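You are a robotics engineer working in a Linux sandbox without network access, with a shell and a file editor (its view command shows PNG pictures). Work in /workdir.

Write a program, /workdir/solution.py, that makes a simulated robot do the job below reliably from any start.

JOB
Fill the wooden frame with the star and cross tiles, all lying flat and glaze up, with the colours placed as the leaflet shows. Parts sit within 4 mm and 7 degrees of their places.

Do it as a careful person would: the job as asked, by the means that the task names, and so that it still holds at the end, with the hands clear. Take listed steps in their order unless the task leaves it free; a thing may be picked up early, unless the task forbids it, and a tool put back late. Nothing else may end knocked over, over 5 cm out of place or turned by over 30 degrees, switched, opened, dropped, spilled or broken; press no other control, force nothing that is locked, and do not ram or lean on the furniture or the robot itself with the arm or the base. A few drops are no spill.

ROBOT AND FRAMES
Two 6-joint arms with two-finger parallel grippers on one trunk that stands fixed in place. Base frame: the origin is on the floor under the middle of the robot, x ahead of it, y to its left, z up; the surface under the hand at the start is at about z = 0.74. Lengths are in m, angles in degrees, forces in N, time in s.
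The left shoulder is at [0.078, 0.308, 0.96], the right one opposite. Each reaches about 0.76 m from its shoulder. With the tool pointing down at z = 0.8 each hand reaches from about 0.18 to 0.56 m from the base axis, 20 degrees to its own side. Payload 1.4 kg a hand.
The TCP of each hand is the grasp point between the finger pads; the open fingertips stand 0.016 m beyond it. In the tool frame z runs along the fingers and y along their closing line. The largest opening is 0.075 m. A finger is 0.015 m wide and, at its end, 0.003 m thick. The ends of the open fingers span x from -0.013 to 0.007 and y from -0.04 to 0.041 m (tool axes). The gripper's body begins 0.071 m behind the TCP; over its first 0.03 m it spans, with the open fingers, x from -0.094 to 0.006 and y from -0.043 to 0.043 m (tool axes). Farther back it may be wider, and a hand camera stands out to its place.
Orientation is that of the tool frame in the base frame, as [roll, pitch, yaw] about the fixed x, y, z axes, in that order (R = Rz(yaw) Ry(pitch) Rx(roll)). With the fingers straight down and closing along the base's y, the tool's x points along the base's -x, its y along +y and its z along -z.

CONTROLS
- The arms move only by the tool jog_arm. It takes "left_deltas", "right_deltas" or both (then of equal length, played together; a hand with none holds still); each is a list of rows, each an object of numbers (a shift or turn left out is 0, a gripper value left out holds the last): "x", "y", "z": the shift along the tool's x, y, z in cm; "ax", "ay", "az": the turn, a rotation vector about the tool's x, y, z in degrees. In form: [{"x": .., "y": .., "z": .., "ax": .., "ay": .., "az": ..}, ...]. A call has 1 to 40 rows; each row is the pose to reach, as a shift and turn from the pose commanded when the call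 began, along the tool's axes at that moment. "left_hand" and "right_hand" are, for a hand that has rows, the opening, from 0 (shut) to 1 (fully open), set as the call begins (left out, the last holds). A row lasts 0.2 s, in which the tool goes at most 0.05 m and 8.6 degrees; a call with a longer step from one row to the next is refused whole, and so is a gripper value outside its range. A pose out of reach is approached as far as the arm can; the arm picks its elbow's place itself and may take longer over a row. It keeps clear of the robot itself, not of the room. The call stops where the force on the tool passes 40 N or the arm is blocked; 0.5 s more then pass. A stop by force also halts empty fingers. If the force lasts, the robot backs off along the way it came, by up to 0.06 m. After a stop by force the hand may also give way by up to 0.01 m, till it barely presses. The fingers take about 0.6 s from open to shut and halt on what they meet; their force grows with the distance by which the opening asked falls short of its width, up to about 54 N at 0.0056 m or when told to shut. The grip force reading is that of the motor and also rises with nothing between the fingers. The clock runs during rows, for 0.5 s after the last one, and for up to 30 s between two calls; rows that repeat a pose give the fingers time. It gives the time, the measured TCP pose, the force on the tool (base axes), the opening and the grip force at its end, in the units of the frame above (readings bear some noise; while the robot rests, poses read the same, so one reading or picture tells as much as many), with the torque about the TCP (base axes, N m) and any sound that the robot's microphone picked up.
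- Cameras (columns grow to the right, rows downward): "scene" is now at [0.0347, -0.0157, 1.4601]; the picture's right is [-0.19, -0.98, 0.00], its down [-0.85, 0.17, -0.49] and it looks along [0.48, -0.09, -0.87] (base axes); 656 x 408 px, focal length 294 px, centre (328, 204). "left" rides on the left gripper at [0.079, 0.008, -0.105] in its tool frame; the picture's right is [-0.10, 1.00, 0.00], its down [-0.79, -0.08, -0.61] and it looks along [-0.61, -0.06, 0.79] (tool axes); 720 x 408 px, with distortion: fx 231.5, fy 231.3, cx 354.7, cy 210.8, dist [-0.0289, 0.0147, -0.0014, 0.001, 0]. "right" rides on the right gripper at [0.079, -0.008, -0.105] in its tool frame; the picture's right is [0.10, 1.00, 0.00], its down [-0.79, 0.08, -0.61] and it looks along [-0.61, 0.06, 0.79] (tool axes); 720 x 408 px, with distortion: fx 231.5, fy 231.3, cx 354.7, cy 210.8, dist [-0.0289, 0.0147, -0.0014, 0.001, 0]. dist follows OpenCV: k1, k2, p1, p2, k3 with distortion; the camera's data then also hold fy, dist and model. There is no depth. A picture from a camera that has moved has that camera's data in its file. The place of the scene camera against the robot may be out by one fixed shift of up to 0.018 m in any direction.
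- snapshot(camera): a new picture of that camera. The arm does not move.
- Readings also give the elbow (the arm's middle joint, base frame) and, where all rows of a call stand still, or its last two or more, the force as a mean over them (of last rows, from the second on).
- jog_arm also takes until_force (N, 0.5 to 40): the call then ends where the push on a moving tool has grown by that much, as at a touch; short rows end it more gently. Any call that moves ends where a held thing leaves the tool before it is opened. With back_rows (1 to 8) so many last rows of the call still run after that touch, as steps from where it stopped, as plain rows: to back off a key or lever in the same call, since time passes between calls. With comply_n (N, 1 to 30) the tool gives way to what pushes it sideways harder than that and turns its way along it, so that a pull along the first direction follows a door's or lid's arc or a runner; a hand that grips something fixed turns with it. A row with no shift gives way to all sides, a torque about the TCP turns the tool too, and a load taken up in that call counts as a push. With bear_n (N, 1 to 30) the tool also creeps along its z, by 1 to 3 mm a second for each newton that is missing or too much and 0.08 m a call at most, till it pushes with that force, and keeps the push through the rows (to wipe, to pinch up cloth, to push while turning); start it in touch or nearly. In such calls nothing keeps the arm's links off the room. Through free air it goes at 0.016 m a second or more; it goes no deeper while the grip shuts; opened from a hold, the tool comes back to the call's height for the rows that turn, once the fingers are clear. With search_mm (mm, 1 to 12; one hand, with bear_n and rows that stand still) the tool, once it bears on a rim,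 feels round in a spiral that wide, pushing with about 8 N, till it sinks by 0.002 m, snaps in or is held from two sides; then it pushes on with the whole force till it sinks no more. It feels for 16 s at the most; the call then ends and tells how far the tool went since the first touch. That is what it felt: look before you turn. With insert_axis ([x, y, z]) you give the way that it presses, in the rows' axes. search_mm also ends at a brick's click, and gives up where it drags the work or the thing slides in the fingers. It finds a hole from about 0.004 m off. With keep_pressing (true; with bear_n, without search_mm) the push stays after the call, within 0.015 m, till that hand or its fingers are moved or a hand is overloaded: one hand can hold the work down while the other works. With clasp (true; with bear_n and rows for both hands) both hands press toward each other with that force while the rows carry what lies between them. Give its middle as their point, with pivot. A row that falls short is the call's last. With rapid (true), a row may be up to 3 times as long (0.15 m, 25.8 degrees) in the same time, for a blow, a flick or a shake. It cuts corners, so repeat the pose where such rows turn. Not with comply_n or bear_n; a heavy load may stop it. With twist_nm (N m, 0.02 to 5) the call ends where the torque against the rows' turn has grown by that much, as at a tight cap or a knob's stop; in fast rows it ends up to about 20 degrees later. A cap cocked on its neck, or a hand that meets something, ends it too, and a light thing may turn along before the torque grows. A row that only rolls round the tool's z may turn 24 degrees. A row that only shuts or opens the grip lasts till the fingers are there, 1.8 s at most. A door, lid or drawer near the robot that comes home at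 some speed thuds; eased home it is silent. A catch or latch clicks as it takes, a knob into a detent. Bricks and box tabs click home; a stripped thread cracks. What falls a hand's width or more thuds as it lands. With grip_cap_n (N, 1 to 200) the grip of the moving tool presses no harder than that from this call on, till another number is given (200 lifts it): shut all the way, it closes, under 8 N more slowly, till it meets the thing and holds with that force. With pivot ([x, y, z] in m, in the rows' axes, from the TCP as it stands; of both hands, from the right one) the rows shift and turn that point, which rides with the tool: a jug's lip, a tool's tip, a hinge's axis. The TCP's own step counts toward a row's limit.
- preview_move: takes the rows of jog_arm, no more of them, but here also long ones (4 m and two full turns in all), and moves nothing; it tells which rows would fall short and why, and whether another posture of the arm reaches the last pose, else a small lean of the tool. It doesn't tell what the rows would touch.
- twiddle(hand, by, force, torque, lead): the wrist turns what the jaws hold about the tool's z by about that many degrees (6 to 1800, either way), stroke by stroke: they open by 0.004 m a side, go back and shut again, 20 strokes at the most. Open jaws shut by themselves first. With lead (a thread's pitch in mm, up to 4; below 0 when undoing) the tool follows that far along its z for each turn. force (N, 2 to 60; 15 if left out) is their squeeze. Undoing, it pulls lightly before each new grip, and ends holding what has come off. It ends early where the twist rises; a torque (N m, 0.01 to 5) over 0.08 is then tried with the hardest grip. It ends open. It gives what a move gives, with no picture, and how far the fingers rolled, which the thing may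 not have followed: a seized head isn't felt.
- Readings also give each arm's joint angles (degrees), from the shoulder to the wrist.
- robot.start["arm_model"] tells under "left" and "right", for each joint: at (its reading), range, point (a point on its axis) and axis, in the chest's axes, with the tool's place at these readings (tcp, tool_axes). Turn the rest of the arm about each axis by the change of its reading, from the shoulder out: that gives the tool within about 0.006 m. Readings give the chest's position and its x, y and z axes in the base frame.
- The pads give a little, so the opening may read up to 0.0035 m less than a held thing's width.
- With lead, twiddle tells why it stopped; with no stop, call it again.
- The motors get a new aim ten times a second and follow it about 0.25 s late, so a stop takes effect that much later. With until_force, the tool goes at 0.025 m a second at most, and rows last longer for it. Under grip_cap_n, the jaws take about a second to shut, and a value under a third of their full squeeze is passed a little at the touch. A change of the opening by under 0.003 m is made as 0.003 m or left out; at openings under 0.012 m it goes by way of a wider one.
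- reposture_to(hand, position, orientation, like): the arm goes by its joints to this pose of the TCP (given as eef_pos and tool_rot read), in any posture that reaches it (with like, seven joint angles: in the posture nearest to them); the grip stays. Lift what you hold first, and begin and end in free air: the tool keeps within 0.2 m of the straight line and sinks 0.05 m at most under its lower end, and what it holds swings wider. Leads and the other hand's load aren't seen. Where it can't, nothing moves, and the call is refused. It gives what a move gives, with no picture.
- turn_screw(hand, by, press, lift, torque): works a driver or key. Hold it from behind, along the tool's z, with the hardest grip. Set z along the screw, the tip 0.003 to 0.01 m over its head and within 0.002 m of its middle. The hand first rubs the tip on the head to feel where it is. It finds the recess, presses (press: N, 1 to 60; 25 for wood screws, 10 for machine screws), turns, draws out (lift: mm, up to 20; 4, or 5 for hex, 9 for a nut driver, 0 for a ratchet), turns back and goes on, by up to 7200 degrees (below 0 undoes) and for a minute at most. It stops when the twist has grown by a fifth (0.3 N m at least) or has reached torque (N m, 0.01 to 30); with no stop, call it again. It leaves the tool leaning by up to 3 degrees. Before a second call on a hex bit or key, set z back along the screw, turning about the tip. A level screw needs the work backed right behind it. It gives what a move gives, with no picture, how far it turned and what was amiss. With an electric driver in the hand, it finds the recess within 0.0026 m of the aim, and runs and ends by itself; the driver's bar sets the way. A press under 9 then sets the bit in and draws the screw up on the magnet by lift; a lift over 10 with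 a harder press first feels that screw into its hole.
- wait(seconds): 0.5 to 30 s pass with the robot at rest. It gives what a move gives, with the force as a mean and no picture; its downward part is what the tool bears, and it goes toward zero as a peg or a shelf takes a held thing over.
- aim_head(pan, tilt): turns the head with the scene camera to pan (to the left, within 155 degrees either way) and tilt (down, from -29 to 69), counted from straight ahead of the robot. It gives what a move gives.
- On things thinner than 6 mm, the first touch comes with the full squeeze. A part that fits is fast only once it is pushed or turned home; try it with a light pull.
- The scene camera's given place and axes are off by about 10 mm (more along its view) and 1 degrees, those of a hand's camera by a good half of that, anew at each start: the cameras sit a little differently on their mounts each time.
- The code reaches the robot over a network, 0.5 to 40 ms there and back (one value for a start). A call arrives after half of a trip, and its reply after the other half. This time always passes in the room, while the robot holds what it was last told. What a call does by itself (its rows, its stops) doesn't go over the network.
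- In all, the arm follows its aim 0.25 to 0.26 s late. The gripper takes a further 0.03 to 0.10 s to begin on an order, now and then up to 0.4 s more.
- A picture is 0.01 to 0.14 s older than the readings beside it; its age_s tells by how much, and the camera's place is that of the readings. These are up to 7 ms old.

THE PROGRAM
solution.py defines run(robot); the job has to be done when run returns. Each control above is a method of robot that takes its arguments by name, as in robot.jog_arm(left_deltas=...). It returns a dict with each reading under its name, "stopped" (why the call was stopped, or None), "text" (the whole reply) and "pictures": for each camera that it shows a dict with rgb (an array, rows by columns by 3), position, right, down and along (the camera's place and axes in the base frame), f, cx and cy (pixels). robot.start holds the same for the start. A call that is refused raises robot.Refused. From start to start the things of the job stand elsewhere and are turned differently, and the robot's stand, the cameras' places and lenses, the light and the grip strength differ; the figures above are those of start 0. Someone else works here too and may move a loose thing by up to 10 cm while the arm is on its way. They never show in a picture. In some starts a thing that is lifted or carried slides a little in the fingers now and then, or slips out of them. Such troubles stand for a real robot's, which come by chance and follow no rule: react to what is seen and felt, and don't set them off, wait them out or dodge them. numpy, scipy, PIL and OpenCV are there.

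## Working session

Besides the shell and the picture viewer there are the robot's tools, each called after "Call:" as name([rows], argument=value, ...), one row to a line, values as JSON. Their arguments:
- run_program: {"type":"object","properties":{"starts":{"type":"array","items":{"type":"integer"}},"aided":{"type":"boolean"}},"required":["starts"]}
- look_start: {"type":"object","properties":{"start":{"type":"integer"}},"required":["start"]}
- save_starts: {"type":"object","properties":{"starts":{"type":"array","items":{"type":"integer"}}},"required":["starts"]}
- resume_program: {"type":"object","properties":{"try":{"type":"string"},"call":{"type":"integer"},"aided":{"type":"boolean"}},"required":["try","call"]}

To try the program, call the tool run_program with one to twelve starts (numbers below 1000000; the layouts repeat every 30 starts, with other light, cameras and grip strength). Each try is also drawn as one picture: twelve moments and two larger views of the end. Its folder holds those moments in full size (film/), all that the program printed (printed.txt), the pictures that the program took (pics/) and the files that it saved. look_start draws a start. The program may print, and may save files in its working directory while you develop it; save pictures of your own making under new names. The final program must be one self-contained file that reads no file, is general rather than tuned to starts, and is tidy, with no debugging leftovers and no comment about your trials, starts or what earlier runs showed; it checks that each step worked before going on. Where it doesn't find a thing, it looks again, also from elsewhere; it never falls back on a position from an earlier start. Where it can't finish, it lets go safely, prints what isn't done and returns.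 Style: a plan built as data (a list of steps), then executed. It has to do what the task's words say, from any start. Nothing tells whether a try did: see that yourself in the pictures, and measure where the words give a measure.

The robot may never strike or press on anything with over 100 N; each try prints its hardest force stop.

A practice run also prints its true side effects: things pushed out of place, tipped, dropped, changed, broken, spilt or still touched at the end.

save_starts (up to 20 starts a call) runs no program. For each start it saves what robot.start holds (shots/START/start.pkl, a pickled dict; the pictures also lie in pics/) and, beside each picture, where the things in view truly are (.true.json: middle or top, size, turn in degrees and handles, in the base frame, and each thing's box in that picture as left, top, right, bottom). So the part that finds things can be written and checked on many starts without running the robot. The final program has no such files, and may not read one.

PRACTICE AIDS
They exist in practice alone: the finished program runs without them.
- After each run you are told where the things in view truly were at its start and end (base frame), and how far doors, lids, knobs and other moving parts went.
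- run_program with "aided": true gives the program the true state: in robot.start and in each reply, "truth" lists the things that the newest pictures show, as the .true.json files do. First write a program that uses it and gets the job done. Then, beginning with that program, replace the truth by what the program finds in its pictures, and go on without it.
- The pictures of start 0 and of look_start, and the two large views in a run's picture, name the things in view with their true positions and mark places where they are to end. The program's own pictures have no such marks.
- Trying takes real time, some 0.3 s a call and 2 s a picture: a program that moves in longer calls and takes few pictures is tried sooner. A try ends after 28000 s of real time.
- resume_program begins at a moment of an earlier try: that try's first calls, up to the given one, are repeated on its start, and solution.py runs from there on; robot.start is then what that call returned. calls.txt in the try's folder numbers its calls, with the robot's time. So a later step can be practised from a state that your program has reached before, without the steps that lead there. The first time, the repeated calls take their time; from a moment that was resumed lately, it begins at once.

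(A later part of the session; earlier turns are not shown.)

```bash
cd /workdir; cat src/e_job.py
```

```text
# ---------------------------------------------------------------- the job

TRAVEL = FRAME_TOP + 35 * MM        # height of the fingertips on the way
DETOUR = 5.0                        # cost of setting a tile down and taking it anew
GOOD, POOR = 0.55, 0.38             # scores of fits
FLAT = {"star": 0.41, "cross": 0.37, "half": 0.49}      # scores that part tiles lying in their slots from those that hang
PLAY = 0.7 * MM                     # by which a laid tile may shift from one picture to the next
BESIDE = 45 * MM                    # within which a tile may lean on the frame
ATTEMPTS = 10


class Trouble(Exception):
    """A step did not go as it should."""


def outward(arm):
    return 1 if arm.side == "left" else -1


def slot_pose(x, y, yaw):
    return planar(x * S, y * S, yaw * DEG)


def lacking(wanted, tiles):
    return Counter(entry[:2] for entry in wanted) - Counter((tile.kind, tile.colour) for tile in tiles)


class Job:
    def __init__(self, robot):
        self.robot = robot
        self.arms = tuple(Arm(robot, side) for side in SHOULDER)
        self.busy = None            # the arm that is out over the table
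        self.frame = np.eye(4)
        self.home = None            # where the frame lay at first
        self.placed = None          # where it was put for the work
        self.tiles = []             # loose tiles
        self.hints = []             # places where a tile was last seen
        self.laid = []              # tiles in the frame, in its axes
        self.shape = EMPTY_FRAME
        self.held = None            # the tile in the hand, with its pose in the tool's axes
        self.hold = None            # that pose as it was taken, or after its last slide
        self.width = 0.0            # its width between the pads
        self.rest = None            # where it can be set down
        self.setbacks = 0           # in the present step
        self.chance = np.random.default_rng(0)

    # ---- moving about

    def park(self, arm):
        rest = hand_pose(0.25, 0.46 * outward(arm), 0.93, 25 * DEG * outward(arm), 0)
        arm.go(lifted(arm.tool, max(0, 0.87 - arm.tool[2, 3])), rest, rest=0)
        if self.busy is arm:
            self.busy = None

    def travel(self, arm, goal, opening=None):
        if self.busy is not arm:
            self.finish()
            arm.synchronise()
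        self.busy = arm
        ways = [lifted(pose, max(0, TRAVEL - apply(pose, FINGERTIP)[2])) for pose in (arm.tool, goal)]
        if not arm.go(*(ways if apart(arm.tool, goal) > 0.03 else []), goal, opening=opening):
            raise Trouble("the arm was stopped on its way")

    def hover(self, arm, x, y):
        """Takes the open hand to where its camera looks down on a place."""
        swing = np.arctan2(y - SHOULDER[arm.side][1], x - SHOULDER[arm.side][0])
        poses = [planar(x, y, yaw, 0.885) @ hand_pose(-back, 0, 0, 0, tilt * DEG) for yaw in (swing / 3, swing)
                 for back, tilt in ((-0.02, -10), (0.02, 5), (0.06, 15), (0.11, 25), (0.16, 30))]
        costs = [arm.strain(pose) + 0.3 * (k % 5) + 0.4 * (k // 5) + self.whim() for k, pose in enumerate(poses)]
        if min(costs) == np.inf:
            raise Trouble("the place cannot be looked at")
        self.travel(arm, poses[np.argmin(costs)], FULL_OPENING)

    def frame_view(self, arm):
        """A picture of the hand's camera, with its pose in the frame's axes."""
        view = arm.look()
        self.see_frame(arm, view)
        view.pose = inv(self.frame) @ view.pose
        return view

    def overview(self):
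        """A picture of the whole frame from each hand; it also makes both arms agree on places."""
        views = []
        for arm in self.arms:
            self.hover(arm, *apply(self.frame, np.array([0, outward(arm) * S, 0]))[:2])
            views.append(self.frame_view(arm))
        return views

    def glances(self, point):
        """Close and slanting pictures of a point of the frame, each from a new side."""
        yaws = []
        while True:
            options = []
            for arm, yaw, tilt in product(self.arms, np.arange(-90, 91, 15) * DEG, (0, 10 * DEG)):
                pose = planar(*apply(self.frame, point)[:2], yaw, FRAME_TOP) @ hand_pose(-0.035, 0, 0.045, 0, tilt)
                novelty = min([1] + [abs(yaw - other) for other in yaws])
                options.append((arm.strain(pose) + 2 * (arm is not self.busy) - 5 * novelty - 3 * tilt + self.chance.uniform(), arm, yaw, pose))
            cost, arm, yaw, pose = min(options, key=first)
            if cost == np.inf:
                raise Trouble("the place cannot be looked at")
            yaws.append(yaw)
            self.travel(arm, pose, FULL_OPENING)
            yield self.frame_view(arm)

    def steer(self, arm, locate, stages):
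        """Lowers the fingertips onto the pose that locate finds anew in each picture.

        Each stage is a height above that pose, and how near to come to it sideways and in height.
        """
        stage, before = 0, np.inf
        for _ in range(16):
            goal = locate(arm.look())
            miss = apply(arm.tool, FINGERTIP) - apply(goal, FINGERTIP)
            while norm(miss[:2]) < stages[stage][1] and abs(miss[2] - stages[stage][0]) < stages[stage][2]:
                if (stage := stage + 1) == len(stages):
                    return
                before = np.inf
            if stage and before - miss[2] < 0.7 * MM and miss[2] > stages[stage][0] + 2 * stages[stage][2]:
                stage -= 1      # a finger has landed on something
            before = miss[2]
            arm.nudge(lifted(goal, stages[stage][0]), FINGERTIP, 0.6 * stages[stage][2])
        raise Trouble("the fingers did not get down to their place")

    def nearer_arm(self, y):
        return min(self.arms, key=lambda arm: abs(SHOULDER[arm.side][1] - y))

    def whim(self):
        """After setbacks, other ways get their chance."""
        return self.chance.uniform(0, 1.5 * min(self.setbacks, 4))

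    # ---- the frame

    def survey(self):
        """Looks over the table with the scene camera; corrects the frame's pose where that is far off."""
        self.finish()
        grid = ground_grid((0.48, 0), (0.34, 0.45), 2.5 * MM, FRAME_TOP + RIM)
        for pan, tilt in ((0, 62), (15, 55), (-15, 55), (0, 68)):
            self.robot.aim_head(pan=pan, tilt=tilt)
            view = View(self.robot.snapshot(camera="scene")["pictures"]["scene"])
            poses = [inv(view.pose) @ level(pose, FRAME_TOP) for pose in search(view, EMPTY_FRAME.top, grid, all_yaws("frame", 3 * DEG), 8)]
            fits = [fit(view, EMPTY_FRAME.edges(pose), pose, loose(10, 10, 12, 1, 4), (5, 3, 2, 2)) for pose in poses]
            if fits and merit(found := max(fits, key=merit)) > POOR:
                break
        else:
            raise Trouble("the frame is not in sight")
        seen = view.pose @ found.pose
        swing = wrap(heading(seen) - heading(self.frame), np.pi)
        seen = planar(*seen[:2, 3], heading(self.frame) + swing, FRAME_TOP)
        if apart(seen, self.frame) > 50 * MM or abs(swing) > 8 * DEG:
            self.frame = seen
        view.pose = self.frame @ inv(seen) @ view.pose
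        return Cloth(view, self.frame)

    def see_frame(self, arm, view, doubt=30 * MM, freedom=loose(4, 4, 0, 0, 2)):
        """Finds the frame, and the tiles in it, in a picture of the hand's camera.

        Where it is within doubt of its known place, the difference is put down to the arm's readings.
        """
        def fitted(pose, own, tries):
            there = inv(view.pose) @ pose
            edges = self.shape.edges(there)
            return best_fit(view, edges, there, arm.freedom(pose, own), tries, 0.62, play_of(edges, self.laid, PLAY))

        found = fitted(self.frame, freedom, 3)
        for z in (RIM, 0):
            if merit(found) < GOOD:
                edges = self.shape.top[abs(self.shape.top[:, 2] - z) < MM]
                grid = ground_grid(self.frame[:2, 3], 0.16, 2.5 * MM, FRAME_TOP + z)
                poses = search(view, edges, grid, heading(self.frame) + np.arange(-45, 46, 3) * DEG, 5)
                found = max([found] + [fitted(level(pose, FRAME_TOP), loose(6, 6, 0, 0, 3), 3) for pose in poses], key=merit)
        if merit(found) < POOR:
            raise Trouble("the frame is not where it was")
        if merit(found) > GOOD:
            for tile, amounts in zip(self.laid, found.amounts[:-12].reshape(-1, 3)):
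                tile.slide(*PLAY * amounts)
            self.update_shape()
        seen = level(arm.accept(view, found), FRAME_TOP)
        agreement = shift(*(self.frame - seen)[:2, 3] * (apart(seen, self.frame) < doubt))
        arm.base, view.pose, self.frame = agreement @ arm.base, agreement @ view.pose, agreement @ seen
        return self.frame

    def update_shape(self):
        self.shape = Shape(frame_prisms(self.laid))

    def unlaid(self):
        return [entry for entry in LEAFLET if all(apart(slot_pose(*entry[2:]), tile.slot) > MM for tile in self.laid)]

    def near_frame(self, pose, margin):
        return (abs((inv(self.frame) @ pose)[:2, 3]) < np.array(OUTER) + margin).all()

    def pull_frame(self):
        """Pinches a wall of the frame and slides it to where both arms reach every slot."""
        goal = work_place(self.survey(), self.frame)
        grips = [(drawback + arm.strain(self.frame @ pose) + arm.strain(goal @ pose) + self.whim(), arm, pose)
                 for pose, drawback in wall_grips(self.shape) for arm in self.arms]
        cost, arm, pose = min(grips, key=first, default=(np.inf, None, None))
        if awkwardness(self.frame) > awkwardness(goal) + 3 and cost < np.inf:
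            self.drag(arm, pose, goal)
        self.placed = self.frame

    def drag(self, arm, pose, goal):
        expected = self.frame
        self.travel(arm, lifted(self.frame @ pose, 60 * MM), 40 * MM)
        if apart(expected, self.see_frame(arm, arm.look())) > MM:
            raise Trouble("the frame has been moved")
        path = drag_path(self.frame, goal)
        arm.go(lifted(self.frame @ pose, 22 * MM), pace=SLOW)
        self.steer(arm, lambda view: self.see_frame(arm, view) @ pose, [(19 * MM, 4 * MM, 8 * MM), (0, 4 * MM, 1.7 * MM)])
        arm.grip(0)
        for stop in path + path[-1:] * 2:
            if abs(arm.opening - (OUTER[0] - INNER[0])) > 5 * MM:
                raise Trouble("the frame is not in the hand")
            if apart(self.see_frame(arm, arm.look(), 0), stop) > 8 * MM:
                arm.haul(lifted(stop, -MM) @ pose)
                self.frame = level(arm.tool @ inv(pose), FRAME_TOP)
        arm.relax()
        self.let_go(arm)
        self.see_frame(arm, arm.look(), 0)

    # ---- finding tiles

    def missing(self):
        """The tiles that are neither laid nor known to lie clear of the frame."""
        return lacking(self.unlaid(), self.tiles)

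    def vacant(self, tile):
        return all(norm((tile.middle - other.middle)[:2]) > 27 * MM for other in self.tiles)

    def identify(self, arm, view, kind, pose):
        """Fits a kind of tile to the picture near a pose; gives its colour and the fit, or None."""
        known = [tile.colour for tile in self.tiles if tile.kind == kind and apart(tile.pose, pose) < 20 * MM]

        def colour_at(there):
            colour = glaze(view, kind, there)
            return known[0] if known and colour in (None, "unclear") else colour

        def fitted(colour):
            return best_fit(view, tile_shape(kind, colour).edges(there), there, arm.freedom(pose, loose(5, 5, 4, 0, 5)), 0)

        there = inv(view.pose) @ pose
        found = fitted(guess := colour_at(there) or ("unclear" if kind == "star" else "teal"))
        if (colour := colour_at(found.pose)) not in (None, guess):
            found = fitted(colour)
        return (colour, found) if colour and found.seen > 0.65 and merit(found) > (POOR if known else 0.48) else None

    def spot(self, arm, view, middle, reach, height):
        """Brings the list of loose tiles up to date with what a picture shows about a place."""
        grid, finds = ground_grid(middle, reach, 1.5 * MM, height), []
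        for kind in GRIPS:
            for pose in search(view, tile_shape(kind, "white" if kind == "star" else "teal").top, grid, all_yaws(kind), 12):
                if not self.near_frame(pose, 15 * MM) and (result := self.identify(arm, view, kind, pose)):
                    colour, found = result
                    whole = kind != "half" and colour != "unclear" and found.seen > 0.9
                    finds.append((merit(found) + 0.1 * whole, kind, colour, found))
        finds.sort(key=first, reverse=True)
        if finds and merit(finds[0][3]) > GOOD:
            arm.accept(view, finds[0][3])
        fresh = []
        for _, kind, colour, found in finds:
            pose = view.pose @ found.pose
            if all(apart(pose, other.pose) > 27 * MM for other in fresh):
                fresh.append(Tile(kind, colour, level(pose, pose[2, 3])))

        def outdated(old):
            in_sight = view.shows(view.pixels(apply(old.pose, OUTLINE[old.kind]))[None]).all()
            near = abs(old.pose[:2, 3] - middle).max() < reach - 10 * MM and norm(old.pose[:3, 3] - view.pose[:3, 3]) < 0.25
            return in_sight and near or any(apart(old.pose, tile.pose) < 30 * MM for tile in fresh)

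        self.tiles = fresh + [old for old in self.tiles if not outdated(old)]

    def spot_tipped(self, view, middle):
        """A missing tile that leans on something about a place, or None."""
        grid, finds = ground_grid(middle, 0.1, 1.5 * MM, TRAY + THICK + 5 * MM), [(GOOD, None)]
        for kind, colour in self.missing():
            shape = tile_shape(kind, colour)
            poses = [pose for pose in search(view, shape.top, grid, all_yaws(kind), 30)
                     if self.vacant(Tile(kind, colour, pose)) and not self.near_frame(pose, 15 * MM)]
            for pose, tip in product(poses[:8], TIPS):
                there = inv(view.pose) @ pose @ tip
                found = fit(view, shape.edges(there), there, loose(4, 4, 4, 8, 8), WIDE)
                if self.vacant(tile := Tile(kind, colour, view.pose @ found.pose)) and glaze(view, kind, found.pose) in (colour, "unclear"):
                    finds.append((merit(found), tile))
        return max(finds, key=first)[1]

    def hunt(self, point):
        """A missing tile that lies astray about a point of the frame, or None; one that is in its slot counts as laid."""
        views, finds = list(islice(self.glances(point), 3)), [(0.5, None)]
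        for kind, colour, *place in self.unlaid():
            tile = Tile(kind, colour, slot_pose(*place), slot_pose(*place))
            if (kind, colour) in self.missing() and norm(tile.middle - point) < 60 * MM:
                self.check(tile, views, np.inf)
        for kind, colour in self.missing():
            for score, pose in triangulate(views, self.shape, Tile(kind, colour, shift(*point))):
< truncated lines 296-406 >
....grip(0)
        self.tiles = [other for other in self.tiles if other is not tile]
        self.hold, self.width = inv(arm.tool) @ tile.pose, grasp.width
        self.held = Tile(tile.kind, tile.colour, self.hold)

    def pick(self, tile, grasp):
        arm = grasp.arm
        tile, grasp = self.approach(tile, grasp)
        self.grab(tile, grasp, self.see_tile)
        self.rest = tile.pose
        self.see_held(arm, loose(1.5, 1.5, 0.25, 0.7, 4))
        self.hold = self.held.pose
        arm.go(lifted(arm.tool, 28 * MM), pace=2 * SLOW, rest=0)

    def holding(self, arm):
        return self.held is not None and abs(arm.opening - self.width) < 9 * MM

    def see_held(self, arm, freedom=loose(0.4, 0.4, 0.1, 0.8, 1)):
        """Finds the tile in the fingers, also where it has slid; gives the picture with the tile masked."""
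        view, tile = arm.look(), self.held
        if not self.holding(arm):
            raise Trouble("the tile is not in the hand")
        there = inv(arm.camera) @ self.hold
        edges = tile_shape(tile.kind, tile.colour).edges(there)
        sliding = carried(inv(self.hold), np.diag([2.5 * MM, 0.5 * MM, 1.5 * MM, 1 * DEG, 6 * DEG, 2 * DEG]))
        found, slid = best_fit(view, edges, there, freedom, 2, 0.6), best_fit(view, edges, there, sliding, 8, 0.6)
        if slid.score > found.score + 0.12:
            found, self.hold = slid, arm.camera @ slid.pose
        if found.score < 0.25:
            raise Trouble("the tile does not sit well in the hand")
        tile.pose = arm.camera @ found.pose
        if (colour := glaze(view, tile.kind, found.pose)) not in (tile.colour, "unclear", None) and found.score > POOR:
            tile.colour = colour
            raise Trouble("the tile has another colour")
        view.cover(apply(found.pose, np.vstack([OUTLINE[tile.kind], OUTLINE[tile.kind] - [0, 0, THICK]])), 2)
        return view

    def let_go(self, arm):
        arm.grip(min(arm.opening + 7 * MM, FULL_OPENING))
        self.held = None
        self.withdraw(arm)

    def withdraw(self, arm):
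        arm.go(lifted(arm.tool, 16 * MM), pace=SLOW, rest=0)
        arm.go(lifted(arm.tool, 35 * MM), opening=FULL_OPENING)

    def set_down(self, arm, rest):
        self.travel(arm, lifted(rest, 25 * MM) @ inv(self.held.pose))
        with suppress(Trouble):
            self.see_held(arm)
        arm.go(lifted(rest, -2 * MM) @ inv(self.held.pose), pace=SLOW, learn=False)
        self.tiles.append(replace(self.held, pose=rest))
        self.let_go(arm)

    def place_held(self, arm, place):
        """Looks how high the held tile is above a place in the frame, and how far beside it."""
        self.see_frame(arm, self.see_held(arm))
        off = inv(self.frame @ place) @ arm.tool @ self.held.pose
        return off[2, 3], sideways(off, self.held.kind)

    def carry(self, arm, place, height):
        """The tool pose that has the held tile at a height above a place in the frame."""
        return self.frame @ lifted(place, height) @ inv(self.held.pose)

    def ease(self, arm, place, height, slack=MM, learn=True):
        foot = apply(self.held.pose, np.array([0, 0, 3 * MM - THICK]))
        arm.nudge(self.carry(arm, place, height), foot, slack, learn=learn)

    def lowest(self, arm, slot):
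        """The height of the held tile in its slot at which the fingers are just clear of its neighbours."""
        return max(0, -headroom(self.shape, slot @ inv(self.held.pose), arm.opening + 4 * MM, 3 * MM)) + 1.3 * MM

    def correct_range(self, arm, rise):
        """Shifts the held tile along the line of sight, where pictures are least sure, so that it gets higher by rise."""
        pose = arm.tool @ self.held.pose
        sight = (pose - arm.tool @ arm.camera)[:3, 3]
        self.hold = self.held.pose = inv(arm.tool) @ shift(*sight * np.clip(rise, -4 * MM, 4 * MM) / sight[2]) @ pose

    def enter(self, arm, slot):
        """Lines the held tile up over the gap that its neighbours leave, and lowers it into that."""
        for _ in range(3):
            if arm.strain(self.carry(arm, slot, 0)) == np.inf:
                raise Trouble("the slot is out of reach")
            self.travel(arm, self.carry(arm, slot, THICK + 25 * MM))
            if self.place_held(arm, slot)[1] < 30 * MM:
                break
        place, stalls, poked = shift(*leeway(self.shape, self.held.kind, slot)) @ slot, 0, None
        arm.go(self.carry(arm, place, THICK + 7 * MM), pace=SLOW)
        for attempt in range(24):
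            height, miss = self.place_held(arm, place)
            lowest = self.lowest(arm, slot)
            if height < max(THICK - 5 * MM, min(lowest + 1.5 * MM, THICK - 2.5 * MM)):
                return
            if stalled := poked is not None and poked - height < 0.8 * MM:
                self.correct_range(arm, THICK - height)
                stalls += 1
            dither = 0.7 * MM * min(max(stalls - 1, 0), 3) * turn("z", 2.4 * stalls)[:3, 0]
            place = shift(*leeway(self.shape, self.held.kind, slot) + dither) @ slot
            if not stalled and (poked or height < THICK + 9 * MM and miss < (1.5 + 0.05 * attempt) * MM):
                self.ease(arm, place, min(max(lowest, 7 * MM), height - 9 * MM), learn=False)
                poked = height
            else:
                self.ease(arm, place, THICK + 3.5 * MM, 1.5 * MM)
                poked = None
        raise Trouble("the tile does not go into its slot")

    def seat(self, arm, slot):
        """Takes the held tile down in its slot and up against the neighbours that lie there, and lets it go."""
        place, push = snug(slot, [slot_pose(*entry[2:]) for entry in self.unlaid()]), np.zeros(3)
        if self.held.kind == "half" and self.lowest(arm, slot) > 5 * MM:
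            place = slot @ shift(1.1 * MM)      # its foot stays above the wall, and must not land on that
        for attempt in range(6):
            now = inv(self.frame) @ arm.tool @ self.held.pose
            lowest, short = self.lowest(arm, slot), (place - now)[:3, 3] * [1, 1, 0]
            intrusion = (slot - now)[:3, 3] @ (place - slot)[:3, 3] / MM
            low = now[2, 3] < max(lowest + 1.5 * MM, 6 * MM)
            if low and sideways(inv(place) @ now, self.held.kind) < (1.5 + 0.25 * attempt) * MM and intrusion <= 0.2 * attempt * MM:
                break
            self.ease(arm, shift(*push) @ place, max(lowest, 3 * MM), 0.7 * MM, learn=False)
            height, miss = self.place_held(arm, slot)
            stuck = apart(inv(self.frame) @ arm.tool @ self.held.pose, now) < 0.5 * MM
            push = (push + short) * stuck
        else:
            if height > lowest + 5 * MM or miss > 3.5 * MM:
                raise Trouble("the tile does not go down in its slot")
        tile = replace(self.held, pose=inv(self.frame) @ arm.tool @ self.held.pose, slot=slot)
        tile.slide()
        self.let_go(arm)
        return tile

    def check(self, tile, views, enough=0.12):
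        """Whether the pictures show a tile flat in its slot; only then does it count as laid."""
        self.laid = [other for other in self.laid if other is not tile]
        self.update_shape()
        evidence = 0.0
        for view in islice(views, 5):
            found = seated(view, self.shape, tile)
            if found.seen > 0.7:
                glazed = glaze(view, tile.kind, found.pose) in (tile.colour, "unclear")
                evidence += merit(found) - FLAT[tile.kind] - 0.15 * (not glazed)
                if merit(found) > GOOD:
                    tile.pose = view.pose @ found.pose
            if abs(evidence) > enough:
                break
        if evidence > 0:
            tile.slide()
            self.laid.append(tile)
            self.update_shape()
        return evidence > 0

    def confirm(self, tile, views):
        """Checks a tile in the given pictures, and in closer ones while these leave doubt."""
        hints, self.hints = self.hints, [apply(self.frame, tile.middle)[:2]] + self.hints
        if not self.check(tile, chain(views, self.glances(tile.middle))):
            raise Trouble("the tile does not lie flat")
        self.hints = hints

    # ---- setting things right

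    def shove(self, point, way):
        """Sets the fingertips on a point of a tile on the frame, and rubs it in a direction."""
        hands = [(arm, hand_pose(*apply(self.frame, point), yaw * DEG, tilt))
                 for arm, yaw, tilt in product(self.arms, range(-60, 61, 15), TILTS[:5])]
        cost, arm, hand = min(((arm.strain(hand) + lean(hand @ DOWN), arm, hand) for arm, hand in hands), key=first)
        if cost == np.inf:
            raise Trouble("the tile is out of reach")
        self.travel(arm, lifted(hand, 30 * MM), 8 * MM)
        hand, way = inv(self.frame) @ hand, way * [1, 1, 0] * 10 * MM / max(norm(way[:2]), 0.1 * MM)
        self.steer(arm, lambda view: self.see_frame(arm, view) @ hand, [(8 * MM, 3 * MM, 3 * MM)])
        strokes = [np.zeros(3), *(apply(turn("z", angle * DEG), way) for angle in (0, 50, -50, 0))]
        arm.go(*(self.frame @ shift(x, y, -4 * MM - point[2] / 3) @ hand for x, y, _ in strokes), pace=CREEP, learn=False)
        self.withdraw(arm)

    def make_room(self, slot):
        """Shoves the laid tiles that have crept into an empty slot back out of it."""
        for tile in self.laid:
            away = tile.slot[:3, 3] - slot[:3, 3]
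            crept = (apply(tile.slot, OUTLINE[tile.kind]) - apply(tile.pose, OUTLINE[tile.kind])) @ away / norm(away)
            if norm(away) < 1.5 * S and crept.max() > 1.2 * MM:
                self.shove(tile.middle, away)

    def rescue(self, tile):
        """Takes a tile that lies on the frame, or leans on something, to bare cloth."""
        place, framed = inv(self.frame) @ tile.pose, self.near_frame(tile.pose, BESIDE)
        slots = [slot_pose(*entry[2:]) for entry in self.unlaid() if entry[:2] == (tile.kind, tile.colour)]
        slot = min(slots, key=lambda slot: apart(slot, place))
        cost, _, grasp, self.rest = self.detour([tile], slot)
        if cost == np.inf or framed and self.setbacks % 4 == 3:
            top, foot = apply(place, MIDDLE[tile.kind] - [(0, 0, 0), (0, 0, 2.5 * THICK)])
            self.shove(top, apply(slot, MIDDLE[tile.kind]) - foot)
            raise Trouble("a tile lies astray")

        def locate(arm, view, tile):
            tile.pose = self.see_frame(arm, view) @ place if framed else self.see_tile(arm, view, tile)
            return tile.pose

        arm = grasp.arm
        self.travel(arm, lifted(tile.pose @ grasp.pose, 55 * MM), FULL_OPENING)
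        locate(arm, arm.look(), tile)
        self.grab(tile, grasp, locate)
        arm.go(lifted(arm.tool, 28 * MM), pace=SLOW, rest=0)
        if not self.holding(arm):
            raise Trouble("the tile is not in the hand")
        self.set_down(arm, self.rest)

    def recover(self):
        """Gets the hand empty and clear after a setback."""
        if arm := self.busy:
            arm.relax()
            if self.holding(arm):
                arm.go(lifted(arm.tool, 25 * MM), pace=SLOW, rest=0)
                return self.set_down(arm, self.rest)
            if self.held:
                self.hints.insert(0, arm.tool[:2, 3])
            self.let_go(arm)

    # ---- the steps of the plan

    def get_ready(self):
        for arm in self.arms:
            self.park(arm)
        self.survey()
        self.home = self.frame
        for arm, doubt in zip(self.arms, (0, 30 * MM)):
            self.hover(arm, self.frame[0, 3] - 0.03, self.frame[1, 3] + 0.1 * outward(arm))
            if not arm.calibrate():
                raise Trouble("the fingers are not seen well")
            self.see_frame(arm, arm.look(), doubt, loose(20, 20, 0, 0, 1))

    def take_stock(self):
        self.overview()
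        self.find_tiles(LEAFLET)

    def lay(self, *entry):
        slot = slot_pose(*entry[2:])
        if entry in self.unlaid() and (self.setbacks > 2 or apart(self.placed, self.frame) > 50 * MM):
            self.pull_frame()
        self.find_tiles(LEAFLET if self.setbacks else [entry])
        if entry not in self.unlaid():
            return
        if self.setbacks > 1:
            self.make_room(slot)
        for detours in range(3):
            tiles = [tile for tile in self.tiles if (tile.kind, tile.colour) == entry[:2]]
            if not tiles:
                raise Trouble("no such tile is found")
            cost, tile, grasp, turned = self.direct_route(tiles, slot)
            if cost > DETOUR + 4 + 1.5 * self.setbacks + 3 * detours and (detour := self.detour(tiles, slot))[0] < cost:
                self.pick(*detour[1:3])
                self.set_down(self.busy, detour[3])
            elif cost < np.inf:
                break
        else:
            raise Trouble("the tile cannot be taken to its slot")
        self.pick(tile, grasp)
        self.enter(self.busy, turned)
        self.confirm(self.seat(self.busy, turned), map(self.frame_view, [self.busy]))

    def inspect(self):
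        """Looks at all the tiles in the frame once more; those that are amiss are laid anew."""
        for entry in self.unlaid():
            self.lay(*entry)
        views = self.overview()
        for tile in list(self.laid):
            self.confirm(tile, views)

    def finish(self):
        if self.busy:
            self.park(self.busy)

    def persist(self, step, arguments):
        """Tries a step again and again; tells whether it worked."""
        for self.setbacks in range(ATTEMPTS):
            try:
                if self.setbacks:
                    self.recover()
                step(self, *arguments)
                return True
            except (Trouble, self.robot.Refused) as trouble:
                print(f"Setback in {step.__name__}{arguments}: {trouble}")
        return False


# Kind, colour, lattice point and heading of each tile, in the leaflet's order; x points away from the robot, y to the left.
LEAFLET = [("half", "teal", 2, 1, 180), ("half", "teal", 2, -1, 180), ("half", "teal", 0, 3, -90),
           ("star", "yellow", 1, 2, 0), ("star", "white", 1, 0, 0), ("star", "blue", 1, -2, 0),
           ("half", "teal", 0, -3, 90), ("cross", "teal", 0, 1, 0), ("cross", "teal", 0, -1, 0),
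           ("star", "blue", -1, 2, 0), ("star", "white", -1, 0, 0), ("star", "yellow", -1, -2, 0),
           ("half", "teal", -2, 1, 0), ("half", "teal", -2, -1, 0)]

PLAN = [(Job.get_ready, ()), (Job.pull_frame, ()), (Job.take_stock, ()),
        *((Job.lay, tile) for tile in LEAFLET),
        (Job.inspect, ()), (Job.finish, ())]


def run(robot):
    job = Job(robot)
    for step, arguments in PLAN:
        if not job.persist(step, arguments):
            job.persist(Job.recover, ())
            job.persist(Job.finish, ())
            print(f"Not done: stopped at {step.__name__}{arguments}; tiles not laid: {job.unlaid()}")
            return
```

```bash
cd /workdir; sed -n 290,412p src/e_job.py
```

```text
        for kind, colour, *place in self.unlaid():
            tile = Tile(kind, colour, slot_pose(*place), slot_pose(*place))
            if (kind, colour) in self.missing() and norm(tile.middle - point) < 60 * MM:
                self.check(tile, views, np.inf)
        for kind, colour in self.missing():
            for score, pose in triangulate(views, self.shape, Tile(kind, colour, shift(*point))):
                if self.vacant(tile := Tile(kind, colour, self.frame @ pose)):
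                    finds.append((score, tile))
        return max(finds, key=first)[1]

    def look_about(self, x, y):
        """Looks for the missing tiles about a place; gives one that lies astray, or None."""
        if self.near_frame(shift(x, y), BESIDE):
            stray = self.hunt(apply(inv(self.frame), np.array([x, y, FRAME_TOP])))
            if stray or not self.missing():
                return stray
        arm = self.nearer_arm(y)
        self.hover(arm, x, y)
        view = arm.look()
        if apart(shift(x, y), self.frame) < 0.17:
            self.see_frame(arm, view)
        self.spot(arm, view, (x, y), 0.2, TRAY + THICK)
        return self.spot_tipped(view, (x, y)) if self.setbacks else None

    def find_tiles(self, wanted):
        """Looks from one place after another, the likeliest first, until all the wanted tiles lie ready."""
        x0, y0 = self.home[:2, 3]
        trays = [(np.clip(x0, 0.46, 0.56) + dx, y0 + side * dy) for dx, dy in ((-0.04, 0.3), (0.05, 0.27), (-0.07, 0.38)) for side in (1, -1)]
        inside = [apply(self.frame, np.array([x, y, 0]))[:2] for x in (1.4 * S, -1.4 * S) for y in (-2.6 * S, 0, 2.6 * S)]
        elsewhere = [(x, y) for y in (0.48, 0.3, 0.1, -0.1, -0.3, -0.48) for x in (0.3, 0.43, 0.56)[::1 if y in (0.48, 0.1, -0.3) else -1]]
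        places = trays + elsewhere + inside
        while places and lacking([entry for entry in wanted if entry in self.unlaid()], self.tiles):
            if self.hints:
                places.sort(key=lambda place: norm(place - self.hints[0]))
            stray = None
            with suppress(Trouble):
                stray = self.look_about(*(self.hints or places).pop(0))
            if stray:
                self.hints.insert(0, stray.middle[:2])
                self.rescue(stray)
        self.hints = []

    def see_tile(self, arm, view, tile):
        there = inv(view.pose) @ tile.pose
        freedom = arm.freedom(tile.pose, loose(3, 3, 1.5, 4 * tile.tipped, 4))
        found = best_fit(view, tile_shape(tile.kind, tile.colour).edges(there), there, freedom, 6, 0.68)
        if merit(found) < POOR:
            self.forget(tile)
            raise Trouble("the tile is not where it was")
        pose = arm.accept(view, found)
        tile.pose = pose if tile.tipped else level(pose, pose[2, 3])
        return tile.pose

    def forget(self, tile):
        self.tiles = [other for other in self.tiles if other is not tile]
        self.hints.append(tile.middle[:2])

    def pickups(self, tile):
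        others = [other.prism(1) for other in self.tiles if other is not tile]
        return pickups(self.arms, tile, Shape(frame_prisms(self.laid, self.frame) + others))

    # ---- choosing the way of a tile

    def direct_route(self, tiles, slot):
        routes = [(np.inf, None, None, None)]
        for tile in tiles:
            for grasp in self.pickups(tile):
                cost, turned = insertion(grasp, tile.kind, self.frame, slot)
                routes.append((grasp.cost + cost + self.whim(), tile, grasp, turned))
        return min(routes, key=first)

    def bare_places(self):
        """Poses in which a tile can lie on bare cloth, with room for the fingers."""
        cloth = self.survey()
        places = ground_grid((0.42, 0), (0.16, 0.48), 0.04, TABLE + THICK).reshape(-1, 3)
        places = places[cloth.room(cloth.bare, places) > 65 * MM]
        return [planar(x, y, yaw, z) for x, y, z in places for yaw in np.arange(0, 6.2, 30 * DEG)]

    def detour(self, tiles, slot):
        """The best way to set a tile down on bare cloth, so that a good grip takes it from there into its slot."""
        rests, kind = self.bare_places(), tiles[0].kind
        firsts = [(tile, grasp) for tile in tiles for grasp in self.pickups(tile)]
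        firsts = sorted(firsts, key=lambda option: option[1].cost + self.whim())[:16]
        lasts = [(grasp.cost + insertion(grasp, kind, self.frame, slot)[0], grasp) for grasp in all_grasps(self.arms, kind) if grasp.tilt < 22 * DEG]
        lasts = sorted(lasts, key=first)[:24]
        routes = [(np.inf, None, None, None)]
        for rest in rests if firsts else ():
            cost, k = min((grasp.cost + grasp.arm.strain(rest @ grasp.pose), k) for k, (_, grasp) in enumerate(firsts))
            if cost < np.inf:
                cost += min(later + grasp.arm.strain(rest @ grasp.pose) for later, grasp in lasts)
                routes.append((cost + DETOUR + 2 * apart(rest, firsts[k][0].pose), *firsts[k], rest))
        return min(routes, key=first)

    # ---- handling tiles

    def approach(self, tile, grasp):
        """Looks at a tile and its neighbours from above; gives it as seen now, and the grasp as it now fits."""
        arm = grasp.arm
        self.travel(arm, lifted(tile.pose @ grasp.pose, 55 * MM), FULL_OPENING)
        self.spot(arm, arm.look(), tile.pose[:2, 3], 0.14, np.clip(tile.pose[2, 3], TABLE + THICK, TRAY + THICK))
        for now in self.tiles:
            swing = wrap(heading(now.pose) - heading(tile.pose), SYMMETRY[tile.kind])
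            if (now.kind, now.colour) == (tile.kind, tile.colour) and apart(now.pose, tile.pose) < 40 * MM and abs(swing) < 15 * DEG:
                now.pose = now.pose @ turn("z", SYMMETRY[tile.kind] * round(wrap(heading(tile.pose) - heading(now.pose)) / SYMMETRY[tile.kind]))
                for option in self.pickups(now):
                    if option.pose is grasp.pose and option.cost < grasp.cost + 2:
                        return now, option
        self.hints.append(tile.middle[:2])
        raise Trouble("things have changed about the tile")

    def grab(self, tile, grasp, locate):
        """Brings the fingers down round a tile, whose pose locate finds in each picture, and shuts them."""
        arm = grasp.arm
        arm.go(lifted(tile.pose @ grasp.pose, GRIP_DEPTH + 8 * MM), pace=SLOW, opening=grasp.opening)
        stages = [(GRIP_DEPTH + 6 * MM, max((grasp.opening - grasp.width) / 7, 1.2 * MM), 5 * MM), (0, 1.8 * MM, 1.3 * MM)]
        self.steer(arm, lambda view: locate(arm, view, tile) @ grasp.pose, stages)
        arm.grip(0)
        self.tiles = [other for other in self.tiles if other is not tile]
        self.hold, self.width = inv(arm.tool) @ tile.pose, grasp.width
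        self.held = Tile(tile.kind, tile.colour, self.hold)

    def pick(self, tile, grasp):
        arm = grasp.arm
```

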